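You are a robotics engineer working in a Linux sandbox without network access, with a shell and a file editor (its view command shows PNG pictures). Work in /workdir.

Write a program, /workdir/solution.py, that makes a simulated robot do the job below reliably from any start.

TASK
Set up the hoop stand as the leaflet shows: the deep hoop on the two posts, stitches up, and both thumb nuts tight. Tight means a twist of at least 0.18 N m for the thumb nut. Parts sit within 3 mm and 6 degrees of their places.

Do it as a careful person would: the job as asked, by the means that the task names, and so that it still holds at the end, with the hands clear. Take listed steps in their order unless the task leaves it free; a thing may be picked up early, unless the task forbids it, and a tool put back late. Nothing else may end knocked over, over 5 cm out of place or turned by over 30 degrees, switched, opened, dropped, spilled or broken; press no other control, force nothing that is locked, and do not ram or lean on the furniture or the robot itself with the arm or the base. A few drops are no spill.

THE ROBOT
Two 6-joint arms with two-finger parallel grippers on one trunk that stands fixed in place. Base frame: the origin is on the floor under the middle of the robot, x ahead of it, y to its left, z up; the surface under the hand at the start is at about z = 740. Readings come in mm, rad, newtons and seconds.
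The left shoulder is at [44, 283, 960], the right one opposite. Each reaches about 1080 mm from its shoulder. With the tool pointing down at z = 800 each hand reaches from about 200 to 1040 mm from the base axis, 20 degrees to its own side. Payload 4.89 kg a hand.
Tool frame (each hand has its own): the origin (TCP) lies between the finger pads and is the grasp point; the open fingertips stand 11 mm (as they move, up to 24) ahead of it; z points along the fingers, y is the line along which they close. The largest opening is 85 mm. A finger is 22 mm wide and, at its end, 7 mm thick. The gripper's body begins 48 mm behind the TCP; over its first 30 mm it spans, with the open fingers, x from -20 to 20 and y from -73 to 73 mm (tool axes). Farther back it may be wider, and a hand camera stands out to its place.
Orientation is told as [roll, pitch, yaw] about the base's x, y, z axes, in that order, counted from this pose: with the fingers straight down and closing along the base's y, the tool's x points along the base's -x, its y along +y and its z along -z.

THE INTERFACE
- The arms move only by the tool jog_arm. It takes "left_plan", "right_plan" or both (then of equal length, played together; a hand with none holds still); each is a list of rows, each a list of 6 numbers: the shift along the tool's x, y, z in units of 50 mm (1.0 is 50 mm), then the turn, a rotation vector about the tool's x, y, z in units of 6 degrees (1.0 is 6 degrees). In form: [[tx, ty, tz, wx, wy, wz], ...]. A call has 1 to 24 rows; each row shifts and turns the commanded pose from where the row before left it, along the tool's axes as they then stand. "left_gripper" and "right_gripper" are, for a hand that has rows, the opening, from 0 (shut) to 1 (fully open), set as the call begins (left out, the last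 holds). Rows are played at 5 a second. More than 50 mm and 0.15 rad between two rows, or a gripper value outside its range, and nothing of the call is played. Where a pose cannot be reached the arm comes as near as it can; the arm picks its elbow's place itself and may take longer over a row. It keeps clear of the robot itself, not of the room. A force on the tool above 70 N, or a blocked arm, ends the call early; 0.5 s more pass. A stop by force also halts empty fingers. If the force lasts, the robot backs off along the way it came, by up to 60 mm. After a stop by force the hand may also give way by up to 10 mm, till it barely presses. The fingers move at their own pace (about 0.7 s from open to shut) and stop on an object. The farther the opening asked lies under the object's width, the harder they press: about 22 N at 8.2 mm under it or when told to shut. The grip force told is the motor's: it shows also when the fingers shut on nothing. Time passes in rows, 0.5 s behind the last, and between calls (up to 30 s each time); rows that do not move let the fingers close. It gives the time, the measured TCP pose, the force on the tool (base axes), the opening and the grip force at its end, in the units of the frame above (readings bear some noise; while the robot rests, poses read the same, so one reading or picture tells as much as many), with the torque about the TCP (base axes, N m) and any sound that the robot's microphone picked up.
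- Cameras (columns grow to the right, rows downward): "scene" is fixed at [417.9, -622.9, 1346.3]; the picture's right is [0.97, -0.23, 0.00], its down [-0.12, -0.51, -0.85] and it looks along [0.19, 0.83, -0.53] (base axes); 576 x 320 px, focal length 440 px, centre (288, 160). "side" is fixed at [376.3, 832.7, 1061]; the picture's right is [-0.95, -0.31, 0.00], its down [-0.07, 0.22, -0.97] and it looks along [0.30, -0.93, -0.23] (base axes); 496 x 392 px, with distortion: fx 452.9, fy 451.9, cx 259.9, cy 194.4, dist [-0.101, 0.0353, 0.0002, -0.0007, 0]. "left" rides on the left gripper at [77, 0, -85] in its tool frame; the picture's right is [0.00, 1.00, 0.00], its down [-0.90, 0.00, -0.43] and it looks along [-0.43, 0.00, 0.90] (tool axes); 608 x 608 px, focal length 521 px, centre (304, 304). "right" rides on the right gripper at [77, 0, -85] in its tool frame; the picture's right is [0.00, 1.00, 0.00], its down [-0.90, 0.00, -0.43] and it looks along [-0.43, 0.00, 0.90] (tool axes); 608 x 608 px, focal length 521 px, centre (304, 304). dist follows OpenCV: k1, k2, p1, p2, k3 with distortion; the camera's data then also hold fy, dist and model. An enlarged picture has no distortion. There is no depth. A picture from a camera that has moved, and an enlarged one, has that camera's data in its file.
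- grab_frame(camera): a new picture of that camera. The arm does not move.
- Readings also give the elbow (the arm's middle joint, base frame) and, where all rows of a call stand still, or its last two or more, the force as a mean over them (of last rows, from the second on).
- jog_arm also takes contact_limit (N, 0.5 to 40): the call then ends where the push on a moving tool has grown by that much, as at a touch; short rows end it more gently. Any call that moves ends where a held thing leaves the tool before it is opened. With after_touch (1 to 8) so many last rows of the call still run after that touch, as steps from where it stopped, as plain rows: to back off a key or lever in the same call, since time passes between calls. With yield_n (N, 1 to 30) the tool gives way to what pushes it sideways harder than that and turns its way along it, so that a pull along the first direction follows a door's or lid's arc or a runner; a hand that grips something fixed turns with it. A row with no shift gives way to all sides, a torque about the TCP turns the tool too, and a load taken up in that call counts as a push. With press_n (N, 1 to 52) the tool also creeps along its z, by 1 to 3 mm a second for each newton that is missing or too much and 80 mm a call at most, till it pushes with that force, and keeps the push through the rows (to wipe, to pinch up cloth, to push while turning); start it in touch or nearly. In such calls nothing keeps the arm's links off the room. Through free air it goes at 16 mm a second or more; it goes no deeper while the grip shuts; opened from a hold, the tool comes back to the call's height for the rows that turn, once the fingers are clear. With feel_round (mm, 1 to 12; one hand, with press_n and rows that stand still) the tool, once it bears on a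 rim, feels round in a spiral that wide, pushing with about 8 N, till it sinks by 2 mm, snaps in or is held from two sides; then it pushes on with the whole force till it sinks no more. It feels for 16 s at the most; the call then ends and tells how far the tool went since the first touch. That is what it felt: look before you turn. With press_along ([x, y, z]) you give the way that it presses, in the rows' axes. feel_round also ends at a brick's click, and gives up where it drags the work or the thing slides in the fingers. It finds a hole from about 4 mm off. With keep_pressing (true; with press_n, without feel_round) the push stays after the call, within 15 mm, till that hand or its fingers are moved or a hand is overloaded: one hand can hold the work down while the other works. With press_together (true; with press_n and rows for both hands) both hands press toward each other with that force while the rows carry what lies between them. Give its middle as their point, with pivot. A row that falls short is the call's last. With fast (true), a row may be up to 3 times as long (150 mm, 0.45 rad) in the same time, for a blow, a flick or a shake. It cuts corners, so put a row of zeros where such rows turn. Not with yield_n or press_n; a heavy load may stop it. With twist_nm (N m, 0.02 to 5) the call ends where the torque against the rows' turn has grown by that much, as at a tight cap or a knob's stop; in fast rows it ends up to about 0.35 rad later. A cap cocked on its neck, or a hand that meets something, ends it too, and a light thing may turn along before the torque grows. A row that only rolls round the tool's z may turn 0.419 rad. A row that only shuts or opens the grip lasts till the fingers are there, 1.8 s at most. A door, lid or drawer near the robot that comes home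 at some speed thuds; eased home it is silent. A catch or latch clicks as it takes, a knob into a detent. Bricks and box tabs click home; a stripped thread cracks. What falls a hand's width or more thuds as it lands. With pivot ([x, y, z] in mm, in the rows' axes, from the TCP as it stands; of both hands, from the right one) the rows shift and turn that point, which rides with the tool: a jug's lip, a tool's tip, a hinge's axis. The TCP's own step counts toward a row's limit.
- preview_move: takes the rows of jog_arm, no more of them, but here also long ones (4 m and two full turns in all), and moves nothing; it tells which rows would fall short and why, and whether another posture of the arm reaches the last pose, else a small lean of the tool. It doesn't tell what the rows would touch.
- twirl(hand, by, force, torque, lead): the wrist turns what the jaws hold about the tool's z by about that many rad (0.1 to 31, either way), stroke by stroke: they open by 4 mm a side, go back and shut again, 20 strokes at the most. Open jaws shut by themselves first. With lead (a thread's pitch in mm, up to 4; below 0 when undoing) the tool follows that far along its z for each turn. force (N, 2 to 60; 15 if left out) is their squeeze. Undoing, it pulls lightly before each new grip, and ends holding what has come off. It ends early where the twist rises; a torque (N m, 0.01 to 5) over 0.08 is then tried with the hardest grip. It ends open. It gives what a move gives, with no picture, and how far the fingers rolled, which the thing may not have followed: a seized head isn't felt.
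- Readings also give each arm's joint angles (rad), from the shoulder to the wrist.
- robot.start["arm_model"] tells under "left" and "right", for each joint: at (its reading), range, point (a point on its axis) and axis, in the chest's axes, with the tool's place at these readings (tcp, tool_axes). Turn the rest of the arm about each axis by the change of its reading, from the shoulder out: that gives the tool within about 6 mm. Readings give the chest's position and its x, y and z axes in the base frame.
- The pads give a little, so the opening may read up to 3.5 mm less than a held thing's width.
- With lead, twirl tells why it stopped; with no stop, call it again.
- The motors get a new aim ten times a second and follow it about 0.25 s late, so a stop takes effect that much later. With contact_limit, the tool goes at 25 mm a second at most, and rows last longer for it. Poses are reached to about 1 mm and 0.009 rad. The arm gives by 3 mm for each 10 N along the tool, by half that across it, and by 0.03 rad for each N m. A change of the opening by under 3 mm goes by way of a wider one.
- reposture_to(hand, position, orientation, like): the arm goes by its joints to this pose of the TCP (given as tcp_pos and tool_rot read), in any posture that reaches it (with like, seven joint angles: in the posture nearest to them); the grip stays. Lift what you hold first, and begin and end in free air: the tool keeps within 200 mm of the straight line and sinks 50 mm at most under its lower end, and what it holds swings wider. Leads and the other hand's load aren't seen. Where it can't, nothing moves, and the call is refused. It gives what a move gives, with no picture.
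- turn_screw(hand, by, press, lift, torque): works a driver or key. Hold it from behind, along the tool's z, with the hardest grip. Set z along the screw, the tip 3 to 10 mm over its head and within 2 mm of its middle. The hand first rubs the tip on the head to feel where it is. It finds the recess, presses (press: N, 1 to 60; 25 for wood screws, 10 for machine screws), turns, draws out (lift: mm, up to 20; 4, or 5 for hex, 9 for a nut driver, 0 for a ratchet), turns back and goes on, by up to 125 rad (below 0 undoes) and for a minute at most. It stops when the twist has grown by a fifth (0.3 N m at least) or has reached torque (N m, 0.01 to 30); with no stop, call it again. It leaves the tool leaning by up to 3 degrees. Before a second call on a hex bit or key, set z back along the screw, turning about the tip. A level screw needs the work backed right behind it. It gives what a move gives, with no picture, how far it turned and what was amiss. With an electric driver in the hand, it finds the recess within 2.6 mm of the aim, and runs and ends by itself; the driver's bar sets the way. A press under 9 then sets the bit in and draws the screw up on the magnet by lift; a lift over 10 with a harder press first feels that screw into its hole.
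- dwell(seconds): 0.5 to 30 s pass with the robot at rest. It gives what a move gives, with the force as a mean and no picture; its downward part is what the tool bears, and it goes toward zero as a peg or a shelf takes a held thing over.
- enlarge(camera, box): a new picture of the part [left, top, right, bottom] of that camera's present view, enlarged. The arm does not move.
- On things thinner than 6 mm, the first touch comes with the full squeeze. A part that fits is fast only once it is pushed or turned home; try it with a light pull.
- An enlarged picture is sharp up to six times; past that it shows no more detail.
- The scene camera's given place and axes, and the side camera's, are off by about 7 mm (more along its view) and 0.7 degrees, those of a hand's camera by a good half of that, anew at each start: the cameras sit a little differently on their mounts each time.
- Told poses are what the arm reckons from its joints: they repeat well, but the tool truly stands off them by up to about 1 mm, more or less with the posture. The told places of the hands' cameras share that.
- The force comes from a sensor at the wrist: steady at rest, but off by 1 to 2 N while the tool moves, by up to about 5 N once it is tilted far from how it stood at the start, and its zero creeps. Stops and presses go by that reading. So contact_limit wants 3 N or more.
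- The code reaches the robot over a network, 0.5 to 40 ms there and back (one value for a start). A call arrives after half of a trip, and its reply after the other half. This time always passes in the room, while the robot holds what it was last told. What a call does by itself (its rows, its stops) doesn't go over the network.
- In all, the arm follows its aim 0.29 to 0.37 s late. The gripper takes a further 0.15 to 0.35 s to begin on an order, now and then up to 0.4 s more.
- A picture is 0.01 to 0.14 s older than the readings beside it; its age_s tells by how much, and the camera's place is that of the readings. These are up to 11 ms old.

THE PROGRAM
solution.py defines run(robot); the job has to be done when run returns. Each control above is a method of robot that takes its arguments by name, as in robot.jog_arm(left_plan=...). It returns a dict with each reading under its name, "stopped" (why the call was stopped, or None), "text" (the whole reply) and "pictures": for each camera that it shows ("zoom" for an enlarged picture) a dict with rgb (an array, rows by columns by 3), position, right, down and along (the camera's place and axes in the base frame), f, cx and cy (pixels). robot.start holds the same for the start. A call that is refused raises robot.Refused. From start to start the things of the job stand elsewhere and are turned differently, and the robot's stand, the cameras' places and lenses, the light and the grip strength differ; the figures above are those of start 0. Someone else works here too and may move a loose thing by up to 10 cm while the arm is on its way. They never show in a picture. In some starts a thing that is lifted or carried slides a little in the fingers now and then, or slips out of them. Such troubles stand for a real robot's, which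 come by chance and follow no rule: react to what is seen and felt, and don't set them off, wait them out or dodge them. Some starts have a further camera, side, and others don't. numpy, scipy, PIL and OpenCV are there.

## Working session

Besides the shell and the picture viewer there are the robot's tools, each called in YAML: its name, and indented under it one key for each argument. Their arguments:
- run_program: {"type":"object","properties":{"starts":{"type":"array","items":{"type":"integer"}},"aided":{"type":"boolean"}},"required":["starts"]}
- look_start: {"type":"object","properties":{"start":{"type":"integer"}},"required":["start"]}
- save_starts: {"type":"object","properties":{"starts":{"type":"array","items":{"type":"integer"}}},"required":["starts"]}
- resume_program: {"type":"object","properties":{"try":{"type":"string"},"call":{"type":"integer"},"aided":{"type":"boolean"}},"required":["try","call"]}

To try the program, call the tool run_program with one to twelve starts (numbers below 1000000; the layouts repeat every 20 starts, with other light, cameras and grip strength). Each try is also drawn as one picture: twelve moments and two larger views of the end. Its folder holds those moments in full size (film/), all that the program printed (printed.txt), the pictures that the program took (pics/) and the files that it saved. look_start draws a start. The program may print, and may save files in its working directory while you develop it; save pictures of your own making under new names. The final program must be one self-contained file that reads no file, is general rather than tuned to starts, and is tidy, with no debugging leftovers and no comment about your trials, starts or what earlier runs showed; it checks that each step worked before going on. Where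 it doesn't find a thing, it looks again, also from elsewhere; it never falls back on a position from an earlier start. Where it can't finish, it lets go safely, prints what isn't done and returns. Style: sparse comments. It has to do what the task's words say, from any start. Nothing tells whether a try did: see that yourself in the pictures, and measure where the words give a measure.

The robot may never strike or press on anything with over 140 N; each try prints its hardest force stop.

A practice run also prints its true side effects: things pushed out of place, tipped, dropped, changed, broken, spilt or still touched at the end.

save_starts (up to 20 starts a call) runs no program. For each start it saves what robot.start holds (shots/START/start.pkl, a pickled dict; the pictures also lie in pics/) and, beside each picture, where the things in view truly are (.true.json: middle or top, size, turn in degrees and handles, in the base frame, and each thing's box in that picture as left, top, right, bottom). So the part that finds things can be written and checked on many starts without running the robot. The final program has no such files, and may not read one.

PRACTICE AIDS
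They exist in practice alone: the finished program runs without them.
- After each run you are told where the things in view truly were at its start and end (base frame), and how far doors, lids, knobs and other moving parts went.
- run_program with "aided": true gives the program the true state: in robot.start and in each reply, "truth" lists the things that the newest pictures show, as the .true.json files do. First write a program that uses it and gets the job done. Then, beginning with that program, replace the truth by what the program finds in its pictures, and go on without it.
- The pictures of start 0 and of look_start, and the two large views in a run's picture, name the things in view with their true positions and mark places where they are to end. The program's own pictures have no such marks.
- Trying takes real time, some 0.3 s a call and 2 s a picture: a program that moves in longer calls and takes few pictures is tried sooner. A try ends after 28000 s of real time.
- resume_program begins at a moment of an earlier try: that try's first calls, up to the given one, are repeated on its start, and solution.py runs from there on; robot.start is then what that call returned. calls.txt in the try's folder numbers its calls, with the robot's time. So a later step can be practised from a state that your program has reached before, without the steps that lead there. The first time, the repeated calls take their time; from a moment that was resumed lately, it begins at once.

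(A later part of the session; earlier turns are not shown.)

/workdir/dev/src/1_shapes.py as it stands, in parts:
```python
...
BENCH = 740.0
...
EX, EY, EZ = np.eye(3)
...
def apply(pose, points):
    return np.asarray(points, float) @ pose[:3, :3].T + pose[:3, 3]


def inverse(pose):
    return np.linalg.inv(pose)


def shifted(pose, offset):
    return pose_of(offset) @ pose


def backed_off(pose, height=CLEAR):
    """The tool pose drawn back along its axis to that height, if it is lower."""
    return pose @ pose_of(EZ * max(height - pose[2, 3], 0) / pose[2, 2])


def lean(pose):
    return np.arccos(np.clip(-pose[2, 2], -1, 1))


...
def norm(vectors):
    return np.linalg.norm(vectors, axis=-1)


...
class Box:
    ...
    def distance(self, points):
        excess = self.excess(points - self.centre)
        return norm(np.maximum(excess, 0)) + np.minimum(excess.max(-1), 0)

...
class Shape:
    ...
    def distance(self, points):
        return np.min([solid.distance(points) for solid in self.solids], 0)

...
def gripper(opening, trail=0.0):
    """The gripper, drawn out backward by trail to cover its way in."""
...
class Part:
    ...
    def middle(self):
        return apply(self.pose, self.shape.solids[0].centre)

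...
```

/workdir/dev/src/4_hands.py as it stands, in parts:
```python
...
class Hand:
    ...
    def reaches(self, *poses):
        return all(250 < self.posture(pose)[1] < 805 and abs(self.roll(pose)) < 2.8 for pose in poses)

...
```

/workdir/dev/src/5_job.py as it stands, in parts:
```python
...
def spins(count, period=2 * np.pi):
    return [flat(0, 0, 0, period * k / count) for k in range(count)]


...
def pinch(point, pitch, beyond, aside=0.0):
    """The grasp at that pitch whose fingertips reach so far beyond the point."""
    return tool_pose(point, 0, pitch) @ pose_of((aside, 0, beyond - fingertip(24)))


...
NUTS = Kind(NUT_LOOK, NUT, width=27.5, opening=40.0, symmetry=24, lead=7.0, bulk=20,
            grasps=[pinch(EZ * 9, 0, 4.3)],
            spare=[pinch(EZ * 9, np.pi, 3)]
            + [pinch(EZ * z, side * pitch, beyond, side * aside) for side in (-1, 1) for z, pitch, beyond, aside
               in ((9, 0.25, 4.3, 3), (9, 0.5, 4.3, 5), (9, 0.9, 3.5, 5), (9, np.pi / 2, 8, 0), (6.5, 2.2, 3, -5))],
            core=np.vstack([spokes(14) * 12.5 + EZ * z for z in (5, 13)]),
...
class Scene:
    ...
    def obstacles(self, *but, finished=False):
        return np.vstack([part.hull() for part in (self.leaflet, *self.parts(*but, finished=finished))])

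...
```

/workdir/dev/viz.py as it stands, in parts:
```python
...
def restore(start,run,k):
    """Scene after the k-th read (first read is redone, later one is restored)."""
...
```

```bash
cd /workdir; dev/lg 024_start102 160 | tail -40; echo; dev/lg 024_start114 160 | tail -70
```

```text
< detour ([4 from 7.167],[614,139,740] z[0,0,1])  
> take  nut t[603,127,740] [4 from 7.167]
!! DROP nut [606 127 806]
< read 11000 TRUE
< detour ([4 from 7.140],[614,159,740] z[0,0,1])  
> take  nut t[603,127,740] [4 from 7.140]
> take  hoop h[571,311,739] [4 from 11]
!! take the hoop is not where it was v52 h[567,311,739] [0.   0.03 0.46  nan]
< read 11000 TRUE
> take  hoop h[605,373,739] [4 from 11]
!! DROP hoop [569 314 910]
< read 11000 TRUE
> take  hoop h[629,314,739] [4 from 11]
> take  nut t[547,125,740] [4 from 8.776]
!! fill the nut did not stay in its place 
< read 11110 TRUE
> take  nut t[616,159,740] [4 from 6.831]
!! DROP nut [667 149 899]
< read 11110 TRUE
< detour ([4 from inf],None)  
!! drag there is no way to get at the nut 
< read 11110 TRUE
< detour ([4 from inf],None)  
!! drag there is no way to get at the nut 
< read 11110 TRUE
< detour ([4 from inf],None)  
!! drag there is no way to get at the nut 
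< read 11110 TRUE
< detour ([4 from inf],None)  
!! drag there is no way to get at the nut 
< read 11110 TRUE
< detour ([4 from inf],None)  
!! drag there is no way to get at the nut 
< read 11110 TRUE
< detour ([4 from inf],None)  
!! drag there is no way to get at the nut 
< read 11110 TRUE
< detour ([4 from inf],None)  
!! drag there is no way to get at the nut 
PEAK MB 363 cpu 407

< read 00000 TRUE
> take  post p[624,67,760] [4 from 10]
> take  post p[624,11,760] [4 from 10]
!! DROP post [867  67 891]
< read 11000 TRUE
> take  hoop h[759,211,739] [4 from 12]
!! DROP hoop [701  32 927]
< read 11100 TRUE
> take  nut t[620,257,740] [4 from 8.012]
!! DROP nut [696  29 928]
< read 11100 TRUE
< strays 160@[698,30,887]
< identify  v64 t[700,26,862] r[0.142,0.676,1.322] [0.25 0.23 0.82] lost 1
< strays 105@[807,368,788] 107@[700,27,883]
< identify  v77 t[800,357,764] r[-1.63,-1.571,0] [0.08 0.57 0.  ] lost 1
< identify  v82 t[696,30,890] r[3.142,-0,0.487] [0.28 0.86 0.7 ] lost 1
> take  nut t[758,-102,740] [4 from 9.017]
!! lower_onto the nut would not go on 
< read 11110 TRUE
> take  nut t[756,-104,740] [4 from 8.219]
!! DROP nut [824  -1.4 917]
< read 11110 TRUE nut [812,-11,747] y-57 t180
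< strays
< strays 230@[808,-16,768] 115@[805,368,790]
< identify  v130 t[809,-22,749] r[-1.219,-0.911,-0.432] [0.38 0.93] lost 1
< identify  v135 t[796,357,765] r[-1.666,-1.571,0] [0.09 0.62 0.  ] lost 1
!! fill a nut was not found 
< read 11110 TRUE nut [812,-11,747] y-57 t180
< detour ([4 from inf],None)
!! drag there is no way to get at the nut 
< read 11110 TRUE nut [812,-11,747] y-57 t180
< strays 27@[980,150,873]
< identify  v156 t[984,152,860] r[-0.711,-0.374,-2.159] [0.27 0.56] lost 1
< strays 138@[808,-13,758] 278@[804,373,803]
< identify  v169 t[811,-11,754] r[3.129,0.02,-2.063] [0.91 0.93 0.98] lost 0
< detour ([4 from inf],None)
!! drag there is no way to get at the nut 
< read 11110 TRUE nut [812,-11,747] y-57 t180
< detour ([4 from inf],None)
!! drag there is no way to get at the nut 
< read 11110 TRUE nut [812,-11,747] y-57 t180
< detour ([4 from inf],None)
!! drag there is no way to get at the nut 
< read 11110 TRUE nut [812,-11,747] y-57 t180
< detour ([4 from 50],[737,-104,740] z[0,0,1])  
> take  nut t[812,-11,740] [4 from 50]
!! take the nut is not where it was v198 t[812,-15,740] [0.8  0.32 0.95  nan]
< read 11110 TRUE nut [812,-11,747] y-57 t180
< detour ([4 from 56],[737,-104,740] z[0,0,1])  
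> take  nut t[810,-12,740] [4 from 56]
!! take the nut is not where it was v207 t[812,-14,740] [0.9  0.14 0.99  nan]
PEAK MB 403 cpu 508
```

```bash
cd /workdir; sed -n 140,333p dev/src/1_shapes.py; cat dev/t16.py; cat dev/viz.py
```

```text
        enter, leave = self.span(eye - self.centre, points - eye, grow - 0.5 * self.bevel)
        return (enter < leave) & (enter < 1) & (enter > 0)

    def rims(self):
        """Yields edge samples as (points, the normals of the two faces, how far those extend)."""
        axes, core = np.eye(3), self.half - self.bevel
        for i, j, k in ((0, 1, 2), (1, 2, 0), (2, 0, 1)):
            for a, b in itertools.product((-axes[j], axes[j]), (-axes[k], axes[k])):
                points = np.outer(spread(core[i] - 1, self.spacing), axes[i]) + (a + b) * core
                yield points + self.centre, a + 0 * points, b + 0 * points, 2 * core[k], 2 * core[j]

    def edges(self, eye, focal):
        """Yields (points, tangents) on the outline and on the creases that stand clear of it."""
        for points, a, b, extent_a, extent_b in self.rims():
            sight, scale = unit(eye - points), focal / norm(eye - points)
            seen_a, seen_b = (sight * a).sum(1), (sight * b).sum(1)
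            tangents = np.cross(a, b)
            outward = unit(np.cross(tangents, sight))
            outward *= np.sign((outward * (a + b)).sum(1))[:, None]
            keep = seen_a * seen_b < 0
            if self.bevel < 1:
                keep |= np.minimum(seen_a * extent_a, seen_b * extent_b) * scale > 7
            outward[seen_a * seen_b >= 0] = unit(a + b)[seen_a * seen_b >= 0]
            yield (points + self.bevel * outward)[keep], tangents[keep]

    def skin(self, spacing, inset=0.0):
        """Points on the faces, that far from their borders."""
        faces = []
        for axis in range(3):
            ticks = [np.linspace(inset - h, h - inset, int(2 * (h - inset) / spacing) + 2) for h in self.half]
            ticks[axis] = [-self.half[axis], self.half[axis]]
            faces.append(grid(*ticks))
        return np.vstack(faces) + self.centre


class Drum(Box):
    """A cylinder along z."""

    def __init__(self, radius, low, high, colour=None, spacing=2.0):
        super().__init__((0, 0, (low + high) / 2), (radius, radius, (high - low) / 2), colour, 0.0, spacing)

    def excess(self, local):
        return np.stack([norm(local[..., :2]), np.abs(local[..., 2])], -1) - self.half[1:]

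    def span(self, origin, rays, grow):
        enter, leave = super().span(origin, rays, grow)
        a, b = (rays[:, :2] ** 2).sum(1) + 1e-9, rays[:, :2] @ origin[:2]
        root = np.sqrt(np.maximum(b * b - a * (origin[:2] @ origin[:2] - (self.half[0] + grow) ** 2), 0))
        return np.maximum(enter, (-b - root) / a), np.minimum(leave, (-b + root) / a)

    def rims(self):
        radius, _, height = self.half
        radial = spokes(int(2 * np.pi * radius / self.spacing))
        for cap in (-EZ, EZ):
            yield self.centre + radial * radius + cap * height, cap + 0 * radial, radial, 2 * radius, 2 * height

    def edges(self, eye, focal):
        radius, _, height = self.half
        if self.colour != 'steel':
            yield from super().edges(eye, focal)
        if norm(eye[:2]) > radius + 0.2 * norm(eye - self.centre):
            for angle in bearing(eye) + np.array([-1, 1]) * np.arccos(radius / norm(eye[:2])):
                points = grid([radius * np.cos(angle)], [radius * np.sin(angle)], spread(height - 1, self.spacing))
                yield points + self.centre, EZ + 0 * points

    def skin(self, spacing, inset=0.0):
        radius, _, height = self.half
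        rings = [(radius, z) for z in np.linspace(inset - height, height - inset, int(2 * height / spacing) + 2)]
        rings += itertools.product(np.arange(radius - inset, 0, -spacing), (-height, height))
        return np.vstack([spokes(int(2 * np.pi * r / spacing) + 4) * r + EZ * z for r, z in rings]) + self.centre


def circle(x, z, radius, count, facing=EZ):
    radial = spokes(count)
    return radial * radius + (x, 0, z), np.cross(EZ, radial), facing


def square(x, z, half, spacing):
    along = spread(half - 1, spacing)
    tangents = np.repeat(spokes(4), len(along), 0)
    return tangents * np.tile(along, 4)[:, None] + np.cross(tangents, EZ) * half + (x, 0, z), tangents, EZ


class Shape:
    """Solids, marks (rims of holes: points, tangents, facing) and patches (points, colour, facing)."""

    def __init__(self, name, solids, marks=(), patches=()):
        self.name, self.solids, self.marks, self.patches = name, solids, marks, patches

    def skins(self):
        return [solid.skin(2.5 * solid.spacing, min(3.0, solid.half.min())) for solid in self.solids]

    def hull(self):
        return np.vstack([solid.skin(max(4.0, 0.7 * solid.spacing)) for solid in self.solids])

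    def distance(self, points):
        return np.min([solid.distance(points) for solid in self.solids], 0)

    def hides(self, eye, points, grow=-0.4):
        return np.any([solid.hides(eye, points, grow) for solid in self.solids], 0)

    def edges(self, eye, focal):
        """Visible edge samples: points, tangents, and which of them lie on marks."""
        lines = [line for solid in self.solids if solid.colour for line in solid.edges(eye, focal)]
        first_mark = sum(len(points) for points, _ in lines)
        lines += [(points, tangents) for points, tangents, facing in self.marks if unit(eye - points[0]) @ facing > 0.25]
        points, tangents = (np.vstack(column) for column in zip(*lines))
        seen = ~self.hides(eye, points)
        return points[seen], tangents[seen], (np.arange(len(points)) >= first_mark)[seen]


BASE = Shape('base',
             [Box((0, 0, -12), (115, 45, 12), 'walnut', 0.0, 7.0), Box((0, 0, -27), (112, 42, 3))],
             [square(side * SPAN, 0, 9.5, 1.5) for side in (-1, 1)])
POST, LOOSE_POST = (Shape('post',
                          [Box((0, 0, POST_BODY / 2), (12, 12, POST_BODY / 2), 'beech', 1.5),
                           Box((0, 0, 1 - TENON / 2), (9, 9, TENON / 2 + 1), tenon_colour, 1.0, 1.5),
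                           Drum(3.9, POST_BODY, STUD_TIP - 1, 'steel')],
                          [circle(0, STUD_TIP, 3.0, 16)]) for tenon_colour in (None, 'beech'))
HOOP = Shape('hoop',
             [Drum(66, 0, CLOTH, 'cloth', 6.0), Box((0, 0, 8), (15, 77, 5))]
             + [Box((side * 82, 0, TAB / 2), (19, 12, TAB / 2), 'beech', 0.0, 2.0) for side in (-1, 1)],
             [circle(0, CLOTH, 62, 64), circle(0, 0, 58, 64, -EZ)]
             + [circle(x, z, 4.7, 28, facing) for x in (-SPAN, SPAN) for z, facing in ((TAB, EZ), (0, -EZ))],
             [(spokes(64) * 60 + EZ * CLOTH, 'steel', EZ), (spokes(64) * 61, 'beech', -EZ)])
NUT = Shape('thumb nut',
            [Drum(NUT_RADIUS, 4, NUT_HEIGHT, 'brass'), Drum(8, 0, 4, 'brass')],
            [circle(0, NUT_HEIGHT, 4.7, 28), circle(0, 0, 4.7, 28, -EZ)])
RACK = Shape('rack', [Box((0, 0, 8), (52, 19, 8))])
LEAFLET = Shape('leaflet', [Box((1, 0, 170), (1, 600, 170), spacing=20.0)])


def fingertip(opening):
    """How far the fingertips stand ahead of the TCP."""
    return np.sqrt(57.0 ** 2 - (opening / 2 - 6.5) ** 2) - 33.3


@functools.lru_cache(32)
def gripper(opening, trail=0.0):
    """The gripper, drawn out backward by trail to cover its way in."""
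    tip, gap = fingertip(opening), opening / 2
    solids = []
    for side in (-1, 1):
        solids += [Box((0, side * (gap + 4), tip - 19), (11, 4, 19)),
                   Box((0, side * (gap + 11), tip - 26), (8, 4, 20)),
                   Box((0, side * (gap + 15), tip - 50), (17, 16, 12)),
                   Box((0, side * 36, -78), (20, 36, 34))]
    solids += [Drum(42, -200, -72), Box((-45, 0, -107), (9, 21, 22)), Box((70, 0, -100), (30, 22, 25))]
    for solid in solids:
        solid.centre[2] -= trail / 2
        solid.half[2] += trail / 2
    return Shape('gripper', solids)


class Part:
    def __init__(self, shape, pose):
        self.shape, self.pose = shape, pose

    @property
    def place(self):
        return self.pose[:3, 3]

    @property
    def middle(self):
        return apply(self.pose, self.shape.solids[0].centre)

    @property
    def yaw(self):
        return bearing(self.pose[:3, 0])

    @property
    def tilt(self):
        return np.arccos(np.clip(self.pose[2, 2], -1, 1))

    def at(self, pose):
        return Part(self.shape, pose)

    def point(self, x=0.0, y=0.0, z=0.0):
        return apply(self.pose, (x, y, z))

    def hull(self):
        return apply(self.pose, self.shape.hull)

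    def distance(self, points):
        return self.shape.distance(apply(inverse(self.pose), points))

    def overlaps(self, other):
        return np.mean(other.distance(self.hull()) < 0) > 0.3 or norm(self.middle - other.middle) < 10

    def hides(self, eye, points, grow=0.7):
        into = inverse(self.pose)
        return self.shape.hides(apply(into, eye), apply(into, points), grow)
from viz import *
import sol
for st,run,k in ((104,23,5),(104,23,6),(112,23,3),(112,23,5),(112,23,6)):
    sc,pl,L,last=restore(st,run,k)
    for p in sc.loose[NUTS]:
        if p.tilt<1: continue
        for _ in range(3):
            t=time.time();sc.map_room(p);plan,goal=pl.detour(sc.slots[4],p)
            print(st,k,p.middle.round(),plan.cost,None if goal is None else (goal[:3,3].round(),goal[2,2].round()),round(time.time()-t))
            if goal is None or goal[2,2]>.5: break
            sc.loose[NUTS][sc.loose[NUTS].index(p)]=p=Part(NUT,goal)
import sys;sys.path.insert(0,'/workdir/dev')
from sol import *
import pickle,json,glob,time
np.set_printoptions(suppress=True,precision=2,linewidth=200,floatmode='fixed')
def draw(view,parts,others=(),size=450,crop=True):
    im=view.rgb[...,::-1].copy();px=[view.project(view.edges(p,others)[0]) for p in parts]
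    a=np.vstack(px) if px else np.zeros((0,2))
    if crop and len(a): c=(a.min(0)+a.max(0))/2;h=max(np.ptp(a,axis=0).max()/2*1.15,30)
    else: c=np.array([303.5,303.5]);h=304
    k=size/2/h;M=np.array([[k,0,size/2-k*c[0]],[0,k,size/2-k*c[1]]])
    im=cv2.warpAffine(im,M,(size,size),flags=cv2.INTER_CUBIC)
    for q in a@M[:,:2].T+M[:,2]: cv2.circle(im,tuple((q*16).round().astype(int)),16,(255,255,0),-1,cv2.LINE_AA,4)
    return im
def sheet(ims,cols,name='/workdir/dev/v.png'):
    ims=list(ims)
    while len(ims)%cols: ims.append(np.zeros_like(ims[0]))
    cv2.imwrite(name,np.vstack([np.hstack(ims[i:i+cols]) for i in range(0,len(ims),cols)]))
def label(im,t): cv2.putText(im,str(t),(3,14),0,0.5,(0,255,0),1,cv2.LINE_AA);return im
def folder(start,run=None):
    return sorted(glob.glob(f'/workdir/runs/{"*" if run is None else "%03d"%run}_start{start}'))[-1]
def data(s): return load(s,9 if s==1 else 10 if s<=10 else 11)
def load(start,run=None):
    out=[]
    with open(folder(start,run)+'/views.pkl','rb') as f:
        while True:
            try: out.append(pickle.load(f))
            except EOFError: return out
def mkview(e,mount=None):
    pic=dict(e['pic']);pic['rgb']=cv2.imdecode(pic['rgb'],1)[...,::-1]
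    return View(pic,e['mount'] if mount is None else mount,Part(gripper(e['width']),e['pose']))
def things(e,name):
    t=e['truth'];t=t['things'] if isinstance(t,dict) else t
    return [x for x in t if x['name']==name]

NAMES={'base':'hoop stand base','post':'square post','hoop':'deep embroidery hoop','thumb nut':'thumb nut'}
def true0(s,name):
    return [x for x in json.load(open(f'/workdir/shots/{s%20}/pics/000_scene.true.json'))['things'] if x['name']==NAMES[name]]

class FR:
    def __init__(s,k): s.readings=pickle.load(open(f'/workdir/shots/{k%20}/start.pkl','rb'));s.headroom=CLEAR
def pk(f):
    out=[]
    with open(f,'rb') as f:
        while True:
            try: out.append(pickle.load(f))
            except EOFError: return out
def restore(start,run,k):
    """Scene after the k-th read (first read is redone, later one is restored)."""
    import sol
    L=load(start,run);S=pk(folder(start,run)+'/states.pkl');sc=Scene()
    def put(st):
        sc.views=[mkview(L[i]) for i in st['views']];sc.middle=st['middle'];sc.base=Part(BASE,st['base'])
        for t,v in zip(sc.slots,st['slots']): t.tried,t.filled,t.tight=v
        for kind in sc.loose: sc.loose[kind]=[Part(getattr(sol,n),p) for n,p in st['loose'][kind.name]]
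    put(S[0]);sc.note_surroundings()
    if k: put(S[k])
    rig=FR(start);return sc,Planner(sc,[Hand(rig,x) for x in('left','right')]),L,S[k]['views'][-1]
```

```bash
cd /workdir/dev; export OMP_NUM_THREADS=1; cat > t17.py <<'EOF'
from viz import *
import sol
def why(pl,hand,opening,pose,obstacles):
    if lean(pose)>1.0: return 'lean'
    if not hand.reaches(pose, backed_off(pose)): return 'reach'
    wrist = hand.wrist(pose)
    if Part(gripper(min(opening, 26)), pose).hull()[:, 2].min() < BENCH + 0.5: return 'bench'
    if wrist[:, 2].min() < BENCH + 110: return 'wristlow'
    local, rough = apply(inverse(pose), obstacles), apply(inverse(pose), pl.scene.clutter)
    n1=local[local[:, 2] < 40];n2=rough[rough[:, 2] < -40]
    g=lambda near: gripper(opening, 150).distance(near[norm(near[:, :2]) < 115]).min(initial=12)
    if g(n1)<2: return 'gap%.0f'%g(n1)
    if g(n2)<2: return 'clut%.0f'%g(n2)
    if norm(np.vstack([obstacles, pl.scene.clutter]) - wrist[:, None]).min() < 75: return 'wrist'
    return 'OK'
if __name__=='__main__':
  for st,run,k in ((102,24,-1),(114,24,8)):
    sc,pl,L,last=restore(st,run,k)
    p=sc.loose[NUTS][0]
    print(st,'base',sc.base.place,sc.base.yaw,'nut',p.middle,apply(inverse(sc.base.pose),p.middle),'leaf',sc.leaflet.place,'rack',sc.fixtures[0].place,sc.fixtures[0].yaw)
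    hull=p.hull();top = np.r_[p.middle[:2], hull[norm((hull - p.middle)[:, :2]) < 6, 2].max()]
    ob=sc.obstacles(p)
    for pitch in (0,0.3,0.45,0.6,0.8,-0.3,-0.6):
        for hand in pl.hands:
            print(pitch,hand.side,[why(pl,hand,0,shifted(spin @ pinch(EZ * 4, pitch, 0, 16 * pitch), top),ob) for spin in spins(12)])
EOF
python3 t17.py; ls /workdir/runs/024_start102 /workdir/runs/024_start102/film
```

```text
102 base [700.00  53.33 769.87] 1.40453920792607 nut [657.61 154.66 749.03] [ 92.92  58.57 -20.84] leaf [775.50   0.00 740.00] rack [474.94 139.85 740.00] -1.571196784777814
0 left ['gap-20', 'gap-20', 'gap-20', 'gap-20', 'gap-14', 'reach', 'reach', 'gap-20', 'gap-20', 'gap-20', 'gap-4', 'gap-4']
0 right ['gap-20', 'gap-20', 'gap-20', 'gap-20', 'gap-14', 'gap-14', 'gap-20', 'reach', 'gap-20', 'gap-20', 'gap-4', 'gap-4']
0.3 left ['gap-24', 'gap-20', 'gap-20', 'gap-2', 'gap-3', 'gap-1', 'reach', 'gap-20', 'gap-20', 'gap-25', 'gap-26', 'gap-24']
0.3 right ['reach', 'reach', 'reach', 'reach', 'gap-3', 'gap-1', 'gap-7', 'reach', 'gap-20', 'gap-25', 'gap-26', 'gap-24']
0.45 left ['gap-30', 'gap-20', 'gap-17', 'gap-2', 'gap-2', 'gap-1', 'reach', 'gap-20', 'gap-20', 'gap-31', 'gap-31', 'gap-30']
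0.45 right ['reach', 'reach', 'reach', 'reach', 'gap-2', 'gap-1', 'gap-1', 'reach', 'gap-20', 'gap-31', 'gap-31', 'reach']
0.6 left ['reach', 'gap-20', 'gap-11', 'gap-1', 'gap-2', 'gap-2', 'reach', 'gap-20', 'gap-25', 'gap-37', 'gap-37', 'reach']
0.6 right ['reach', 'reach', 'reach', 'reach', 'reach', 'gap-2', 'gap-2', 'reach', 'gap-25', 'gap-37', 'gap-37', 'reach']
0.8 left ['reach', 'reach', 'gap-4', 'gap-1', 'gap0', 'reach', 'reach', 'gap-12', 'gap-31', 'gap-40', 'reach', 'reach']
0.8 right ['reach', 'reach', 'reach', 'reach', 'reach', 'gap0', 'gap1', 'reach', 'gap-31', 'gap-40', 'gap-40', 'reach']
-0.3 left ['gap-7', 'gap-20', 'gap-20', 'gap-25', 'gap-26', 'reach', 'reach', 'gap-20', 'gap-20', 'gap-2', 'gap-3', 'gap-1']
-0.3 right ['gap-7', 'gap-20', 'gap-20', 'gap-25', 'gap-26', 'gap-24', 'reach', 'reach', 'reach', 'reach', 'gap-3', 'gap-1']
-0.6 left ['gap-2', 'gap-20', 'gap-25', 'gap-37', 'gap-37', 'reach', 'reach', 'gap-20', 'gap-11', 'gap-1', 'gap-2', 'gap-2']
-0.6 right ['gap-2', 'gap-20', 'gap-25', 'gap-37', 'gap-37', 'reach', 'reach', 'reach', 'reach', 'reach', 'reach', 'gap-2']
114 base [782.80  48.70 769.74] 0.214080072376767 nut [811.68 -11.88 744.99] [ 15.35 -65.33 -24.75] leaf [924.77   0.00 740.00] rack [624.73  39.72 740.00] -1.572243582388328
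0 left ['gap-20', 'gap-20', 'gap-20', 'gap-20', 'gap-20', 'reach', 'gap-20', 'gap-20', 'gap-20', 'gap-20', 'gap-20', 'gap-20']
0 right ['gap-20', 'gap-20', 'gap-20', 'gap-20', 'gap-20', 'gap-20', 'reach', 'reach', 'gap-20', 'gap-20', 'gap-20', 'gap-20']
0.3 left ['reach', 'reach', 'gap-26', 'gap-26', 'gap-25', 'reach', 'gap-26', 'gap-23', 'gap-20', 'reach', 'reach', 'reach']
0.3 right ['reach', 'reach', 'reach', 'reach', 'gap-25', 'gap-26', 'gap-26', 'reach', 'gap-20', 'gap-14', 'gap-13', 'reach']
0.45 left ['reach', 'reach', 'gap-31', 'gap-31', 'gap-31', 'reach', 'gap-31', 'gap-23', 'gap-16', 'reach', 'reach', 'reach']
0.45 right ['reach', 'reach', 'reach', 'reach', 'gap-31', 'gap-31', 'gap-31', 'reach', 'gap-16', 'gap-10', 'gap-8', 'reach']
0.6 left ['reach', 'reach', 'reach', 'gap-37', 'gap-37', 'reach', 'gap-35', 'gap-20', 'reach', 'reach', 'reach', 'reach']
0.6 right ['reach', 'reach', 'reach', 'reach', 'gap-37', 'gap-37', 'gap-35', 'reach', 'gap-10', 'gap-1', 'reach', 'reach']
0.8 left ['reach', 'reach', 'reach', 'gap-40', 'gap-41', 'reach', 'gap-27', 'gap-6', 'reach', 'reach', 'reach', 'reach']
0.8 right ['reach', 'reach', 'reach', 'reach', 'reach', 'gap-41', 'gap-27', 'reach', 'gap1', 'OK', 'reach', 'reach']
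-0.3 left ['gap-26', 'gap-23', 'gap-20', 'reach', 'reach', 'reach', 'reach', 'reach', 'gap-26', 'gap-26', 'gap-25', 'gap-26']
-0.3 right ['gap-26', 'gap-23', 'gap-20', 'gap-14', 'gap-13', 'reach', 'reach', 'reach', 'reach', 'reach', 'gap-25', 'gap-26']
-0.6 left ['gap-35', 'gap-20', 'reach', 'reach', 'reach', 'reach', 'reach', 'reach', 'reach', 'gap-37', 'gap-37', 'gap-37']
-0.6 right ['gap-35', 'gap-20', 'gap-10', 'gap-1', 'reach', 'reach', 'reach', 'reach', 'reach', 'reach', 'gap-37', 'gap-37']
/workdir/runs/024_start102:
calls.txt
film
film.png
fits.pkl
log.txt
pics
printed.txt
solution.py
states.pkl
views.pkl

/workdir/runs/024_start102/film:
00_0s.png
01_28s.png
02_86s.png
03_135s.png
04_205s.png
05_263s.png
06_347s.png
07_455s.png
08_578s.png
09_755s.png
10_979s.png
11_1161s.png
```

```bash
cd /workdir/dev; export OMP_NUM_THREADS=1; cat fits.py; python3 fits.py 114:24 197 198 207 198f; cat src/2_vision.py | sed -n 1,250p
```

```text
# usage: fits.py start[:run] view view ...   (suffix f = full picture)
from viz import *
import sol
a=[int(x) for x in sys.argv[1].split(':')];L=load(*a);F=[]
try:
    with open(folder(*a)+'/fits.pkl','rb') as f:
        while True: F.append(pickle.load(f))
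except (EOFError,FileNotFoundError): pass
ims=[];n=len(sys.argv)-2;cols=min(n,4) if n!=6 else 3;size=min(560,1400//cols)
for k in sys.argv[2:]:
    i=int(k.rstrip('fn'));v=mkview(L[i])
    ims.append(label(draw(v,[Part(getattr(sol,s),p) for j,s,p in F if j==i and k[-1]!='n'],size=size,crop=k[-1] not in 'fn'),k))
sheet(ims,cols)


# ---------------------------------------------------------------- pictures

def ramp(values, zero, one):
    return np.clip((values - zero) / (one - zero), 0, 1)


def sample(image, pixels):
    """Bilinear samples of an image at an array of (column, row) pairs."""
    count = pixels[..., 0].size
    table = np.resize(np.clip(pixels, -1e4, 1e4).astype(np.float32), (count // 1024 + 1, 1024, 2))
    values = cv2.remap(image, table, None, cv2.INTER_LINEAR)
    return values.reshape(-1, *image.shape[2:])[:count].reshape(pixels.shape[:-1] + image.shape[2:])


class View:
    """A picture from a hand's camera; mount is the correction to that camera's told pose."""

    LEVELS = 4096

    def __init__(self, picture, mount, fingers):
        self.fingers = fingers
        self.told = pose_of(picture['position'])
        axes = np.stack([picture['right'], picture['down'], picture['along']], 1)
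        self.told[:3, :3] = Rotation.from_matrix(axes).as_matrix()
        self.focal, self.centre = picture['f'], np.array([picture['cx'], picture['cy']]) - 0.5
        self.rgb = np.ascontiguousarray(picture['rgb'], np.uint8)
        self.remount(mount)
        self.analyse()

    def analyse(self):
        """Balances the colours on the grey bench, then maps materials and edge directions."""
        rgb = cv2.GaussianBlur(self.rgb.astype(np.float32), (0, 0), 0.8)
        coarse = rgb[::4, ::4].reshape(-1, 3)
        grey = coarse[(np.ptp(coarse, axis=1) < 0.24 * coarse.max(1)) & (coarse.max(1) > 85)
                      & (coarse[:, 1] < 1.04 * coarse[:, [0, 2]].max(1))]
        white = np.median(grey, 0) if len(grey) > 400 else np.array([165, 155, 145], np.float32)
        rgb /= white
        hue, saturation, value = cv2.split(cv2.cvtColor(rgb, cv2.COLOR_RGB2HSV))
        hue = wrap(hue, 360.0)

        def band(low, high):
            return ramp(hue, low - 3, low) * ramp(hue, high + 3, high)

        beech = band(26, 46) * ramp(saturation, 0.16, 0.27) * ramp(value, 0.2, 0.3)
        pale = ramp(saturation, 0.3, 0.18)
        green = band(75, 170) * ramp(saturation, 0.08, 0.14)
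        glare = np.maximum(ramp(self.rgb[..., :2].min(2).astype(np.float32), 228, 248), ramp(value, 1.17, 1.3))
        brass = band(37, 74) * ramp(saturation, 0.1, 0.24)
        to_warm = cv2.distanceTransform((np.maximum(beech, brass) < 0.5).astype(np.uint8), cv2.DIST_L2, 3)
        yellow = cv2.erode(band(42, 68) * ramp(saturation, 0.2, 0.3), np.ones((4, 4)))
        colours = {
            'warm': 1 / (1 + to_warm / 4),
            'beech': beech,
            'walnut': band(-15, 25) * ramp(saturation, 0.06, 0.15) * ramp(value, 1.3, 1.0),
            'brass': np.maximum(brass, glare),
            'yellow': cv2.dilate(yellow, np.ones((10, 10))),
            'steel': pale,
            'cloth': np.maximum(pale * ramp(value, 0.6, 0.9), beech),
            'bench': np.maximum(ramp(saturation, 0.16, 0.12), green) * ramp(value, 0.3, 0.4)}
        red, green, blue = cv2.split(rgb)
        tones = cv2.merge([(red + green + blue) / 3, 0.8 * (red - blue), 0.8 * (red - green)])
        dx, dy = (cv2.Sobel(tones, cv2.CV_32F, *order, scale=1 / 8) for order in ((1, 0), (0, 1)))
        xx, yy, xy = (dx * dx).sum(2), (dy * dy).sum(2), (dx * dy).sum(2)
        grain = cv2.GaussianBlur(cv2.merge([xx - yy, 2 * xy]) / (xx + yy + 0.03 ** 2)[..., None], (0, 0), 1.0)
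        self.colours = {name: np.uint8(255 * shares + 0.5) for name, shares in colours.items()}
        self.tones, self.grain = np.int16(self.LEVELS * tones), np.int16(self.LEVELS * grain)

    def remount(self, mount):
        self.camera = self.told @ pose_of(mount[:3], mount[3:])
        self.eye, self.calibrated = self.camera[:3, 3], np.any(mount)

    def project(self, points):
        local = (points - self.eye) @ self.camera[:3, :3]
        return local[..., :2] / np.maximum(local[..., 2:], 1.0) * self.focal + self.centre

    def on_plane(self, pixels, z):
        rays = np.c_[(pixels - self.centre) / self.focal, np.ones(len(pixels))] @ self.camera[:3, :3].T
        return self.eye + rays * ((z - self.eye[2]) / rays[:, 2:])

    def sees(self, points, others=()):
        pixels = self.project(points)
        seen = ((pixels > 6) & (pixels < np.array(self.rgb.shape[1::-1]) - 7)).all(-1)
        for part in (self.fingers, *others):
            if seen.any():
                seen[seen] = ~part.hides(self.eye, points[seen])
        return seen

    def edges(self, part, others=()):
        points, tangents, marks = part.shape.edges(apply(inverse(part.pose), self.eye), self.focal)
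        points, tangents = apply(part.pose, points), tangents @ part.pose[:3, :3].T
        seen = self.sees(points, others)
        return points[seen], tangents[seen], marks[seen]

    def normals(self, points, tangents):
        along = unit(self.project(points + 0.1 * tangents) - self.project(points))
        return np.stack([-along[..., 1], along[..., 0]], -1)

    def edge_match(self, points, normals):
        """From 1 where the picture has an edge with that normal to -1 where it has one across."""
        grain = sample(self.grain, self.project(points)) / self.LEVELS
        x, y = normals[..., 0], normals[..., 1]
        return grain[..., 0] * (x * x - y * y) + grain[..., 1] * 2 * x * y

    def edge_offsets(self, pixels, normals, reach):
        """How far along each normal the likeliest edge lies (pixels), and how clear it is."""
        steps = np.arange(-reach - 1.5, reach + 1.6, 0.5)
        lines = pixels[:, None] + steps[:, None] * normals[:, None]
        sideways = (normals[:, ::-1] * (-1.5, 1.5))[:, None]
        profile = sum(sample(self.tones, lines + k * sideways) / self.LEVELS for k in (-1, 0, 1)) / 3
        slope = norm(profile[:, 2:] - profile[:, :-2])
        before, middle, after, steps = slope[:, :-2], slope[:, 1:-1], slope[:, 2:], steps[2:-2]
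        merit = np.sqrt(middle) * ((middle >= before) & (middle > after)) * np.exp(-0.7 * (steps / reach) ** 2)
        best = np.arange(len(pixels)), merit.argmax(1)
        bend = np.maximum(2 * middle[best] - before[best] - after[best], 1e-6)
        offsets = steps[best[1]] + np.clip(0.25 * (after[best] - before[best]) / bend, -0.5, 0.5)
        return offsets, ramp(middle[best], 0.008, 0.03) * (merit[best] > 0)

    def colour(self, name, points):
        return sample(self.colours[name], self.project(points)) / 255


# ---------------------------------------------------------------- fitting shapes to pictures

def slide(part, views, offsets, turns=((0, 0, 0),), others=(), centre=None):
    """The part at whichever of the shifts and turns matches the pictures' edges best."""
    centre = part.place if centre is None else centre
    best, best_score = part, -np.inf
    for turn in turns:
        trial = part.at(turned(part.pose, turn, centre))
        scores, count = np.zeros(len(offsets)), 10
        for view in views:
            points, tangents, _ = view.edges(trial, others)
            if len(points):
                scores += view.edge_match(points + offsets[:, None], view.normals(points, tangents)).sum(1)
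                count += len(points)
        if scores.max() / count > best_score:
            best, best_score = trial.at(shifted(trial.pose, offsets[scores.argmax()])), scores.max() / count
    return best


def ticks(half, step):
    return np.arange(-int(half / step), int(half / step) + 1) * step


def slide_flat(part, views, reach, swing=0.0, others=()):
    step = min(norm(view.eye - part.place) / view.focal for view in views) * 2
    lever = norm(part.hull()[:, :2] - part.place[:2]).max()
    offsets = grid(ticks(reach, step), ticks(reach, step), [0])
    return slide(part, views, offsets, np.outer(ticks(swing, 1.5 * step / lever), EZ), others)


def refine(part, views, slack, others=(), frame=None):
    """Fits the part's edges; slack is how far it may shift along and turn about the frame's axes."""
    frame = pose_of(part.place) if frame is None else frame
    axes, centre = frame[:3, :3].T, frame[:3, 3]
    stiffness = np.diag(1 / np.maximum(slack, 1e-5) ** 2)
    moved = np.zeros(6)
    for reach in (6, 5, 4, 3, 2.5, 2.5):
        lhs, rhs = stiffness.copy(), -stiffness @ moved
        for view in views:
            points, tangents, _ = view.edges(part, others)
            if not len(points):
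                continue
            pixels, normals = view.project(points), view.normals(points, tangents)
            offsets, clear = view.edge_offsets(pixels, normals, reach)
            motions = [axis + 0 * points for axis in axes] + [np.cross(axis, points - centre) for axis in axes]
            rates = np.stack([((view.project(points + 1e-3 * m) - pixels) * normals).sum(1) for m in motions], 1) * 1e3
            weights = 0.5 * clear / (1 + (offsets / (0.35 * reach)) ** 2)
            lhs += rates.T @ (rates * weights[:, None])
            rhs += rates.T @ (offsets * weights)
        step = np.linalg.solve(lhs, rhs)
        moved += step
        part = part.at(shifted(turned(part.pose, step[3:] @ axes, centre), step[:3] @ axes))
        centre = centre + step[:3] @ axes
    return part


def support(part, view, others=()):
    """The shares of the part's outline, marks, colours and patches that the picture bears out; nan where unseen."""
    points, tangents, marks = view.edges(part, others)
    if len(points) < 20:
        return np.full(4, np.nan)
    normals = view.normals(points, tangents)
    offsets, clear = view.edge_offsets(view.project(points), normals, 3)
    leeway = np.maximum(1.0, 0.4 * view.focal / norm(points - view.eye))
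    met = (np.abs(offsets) < leeway) & (clear > 0.2) & (view.edge_match(points, normals) > 0.05)
    eye, tints, patches = apply(inverse(part.pose), view.eye), [], []
    for solid, skin in zip(part.shape.solids, part.shape.skins):
        skin = apply(part.pose, skin[~part.shape.hides(eye, skin, -0.05)])
        skin = skin[view.sees(skin, others)]
        if solid.colour and len(skin):
            tints.extend(view.colour(solid.colour, skin))
    for patch, colour, facing in part.shape.patches:
        patch = apply(part.pose, patch[unit(eye - patch) @ facing > 0.5])
        if len(patch):
            patches.extend(view.colour(colour, patch)[view.sees(patch, others)])
    samples = zip((met[~marks], met[marks], tints, patches), (8, 18, 8, 12))
    return np.array([np.mean(values) if len(values) >= least else np.nan for values, least in samples])


def evidence(part, views, others=()):
    """Each kind of support, averaged over the pictures that show it."""
    table = np.array([support(part, view, others) for view in views])
    kinds = [column[np.isfinite(column)].mean() for column in table.T if np.isfinite(column).any()]
    return np.array(kinds if len(kinds) >= 2 else [0.0])


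def credence(part, views, others=()):
    return evidence(part, views, others).min()


def likelier(expected, rival, view, others):
    """Of two fits the expected one, unless the picture clearly speaks for the other."""
    return rival if credence(rival, [view], others) > credence(expected, [view], others) + 0.04 else expected


def witnesses(part, views, others=(), least=CREDIBLE):
    """The pictures that show the part, give or take the cameras' errors."""
    return [view for view in views
            if credence(refine(part, [view], (0.5, 0.5, 0.5, 0, 0, 0), others), [view], others) > least]


def calibrate(views, fits, height, others=()):
    """The camera mount under which a level part at that height, fitted in each view alone, is in one place."""
    sightings = []
    for view, fit in zip(views, fits):
        points, tangents, _ = view.edges(fit, others)
        pixels, normals = view.project(points), view.normals(points, tangents)
        offsets, clear = view.edge_offsets(pixels, normals, 2.5)
        sightings.append((view, apply(inverse(fit.pose), points), pixels + offsets[:, None] * normals,
                          normals * np.sqrt(clear / (1 + (offsets / 0.8) ** 2))[:, None]))
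    yaws = [fit.yaw - wrap(fit.yaw - fits[0].yaw, np.pi) for fit in fits]

    def misfit(x):
        gaps = []
        for (view, points, pixels, normals), yaw, wobble in zip(sightings, yaws, x[10:].reshape(-1, 6)):
            view.remount(x[:6] + wobble)
            gaps.extend(((view.project(apply(flat(*x[6:9], yaw + x[9]), points)) - pixels) * normals).sum(1))
        return np.r_[gaps, (x - start) / slack]

    slack = np.r_[[3] * 3, [0.006] * 3, 50, 50, 0.7, 1, ([0.15] * 3 + [0.0005] * 3) * len(views)]
    start = np.r_[np.zeros(6), fits[0].place[:2], height, 0, np.zeros(6 * len(views))]
    x = least_squares(misfit, start, x_scale=slack).x
    if np.abs((x - start) / slack).max() > 5:
        raise Setback('the pictures taken to calibrate the camera disagree')
    return x[:6]
```

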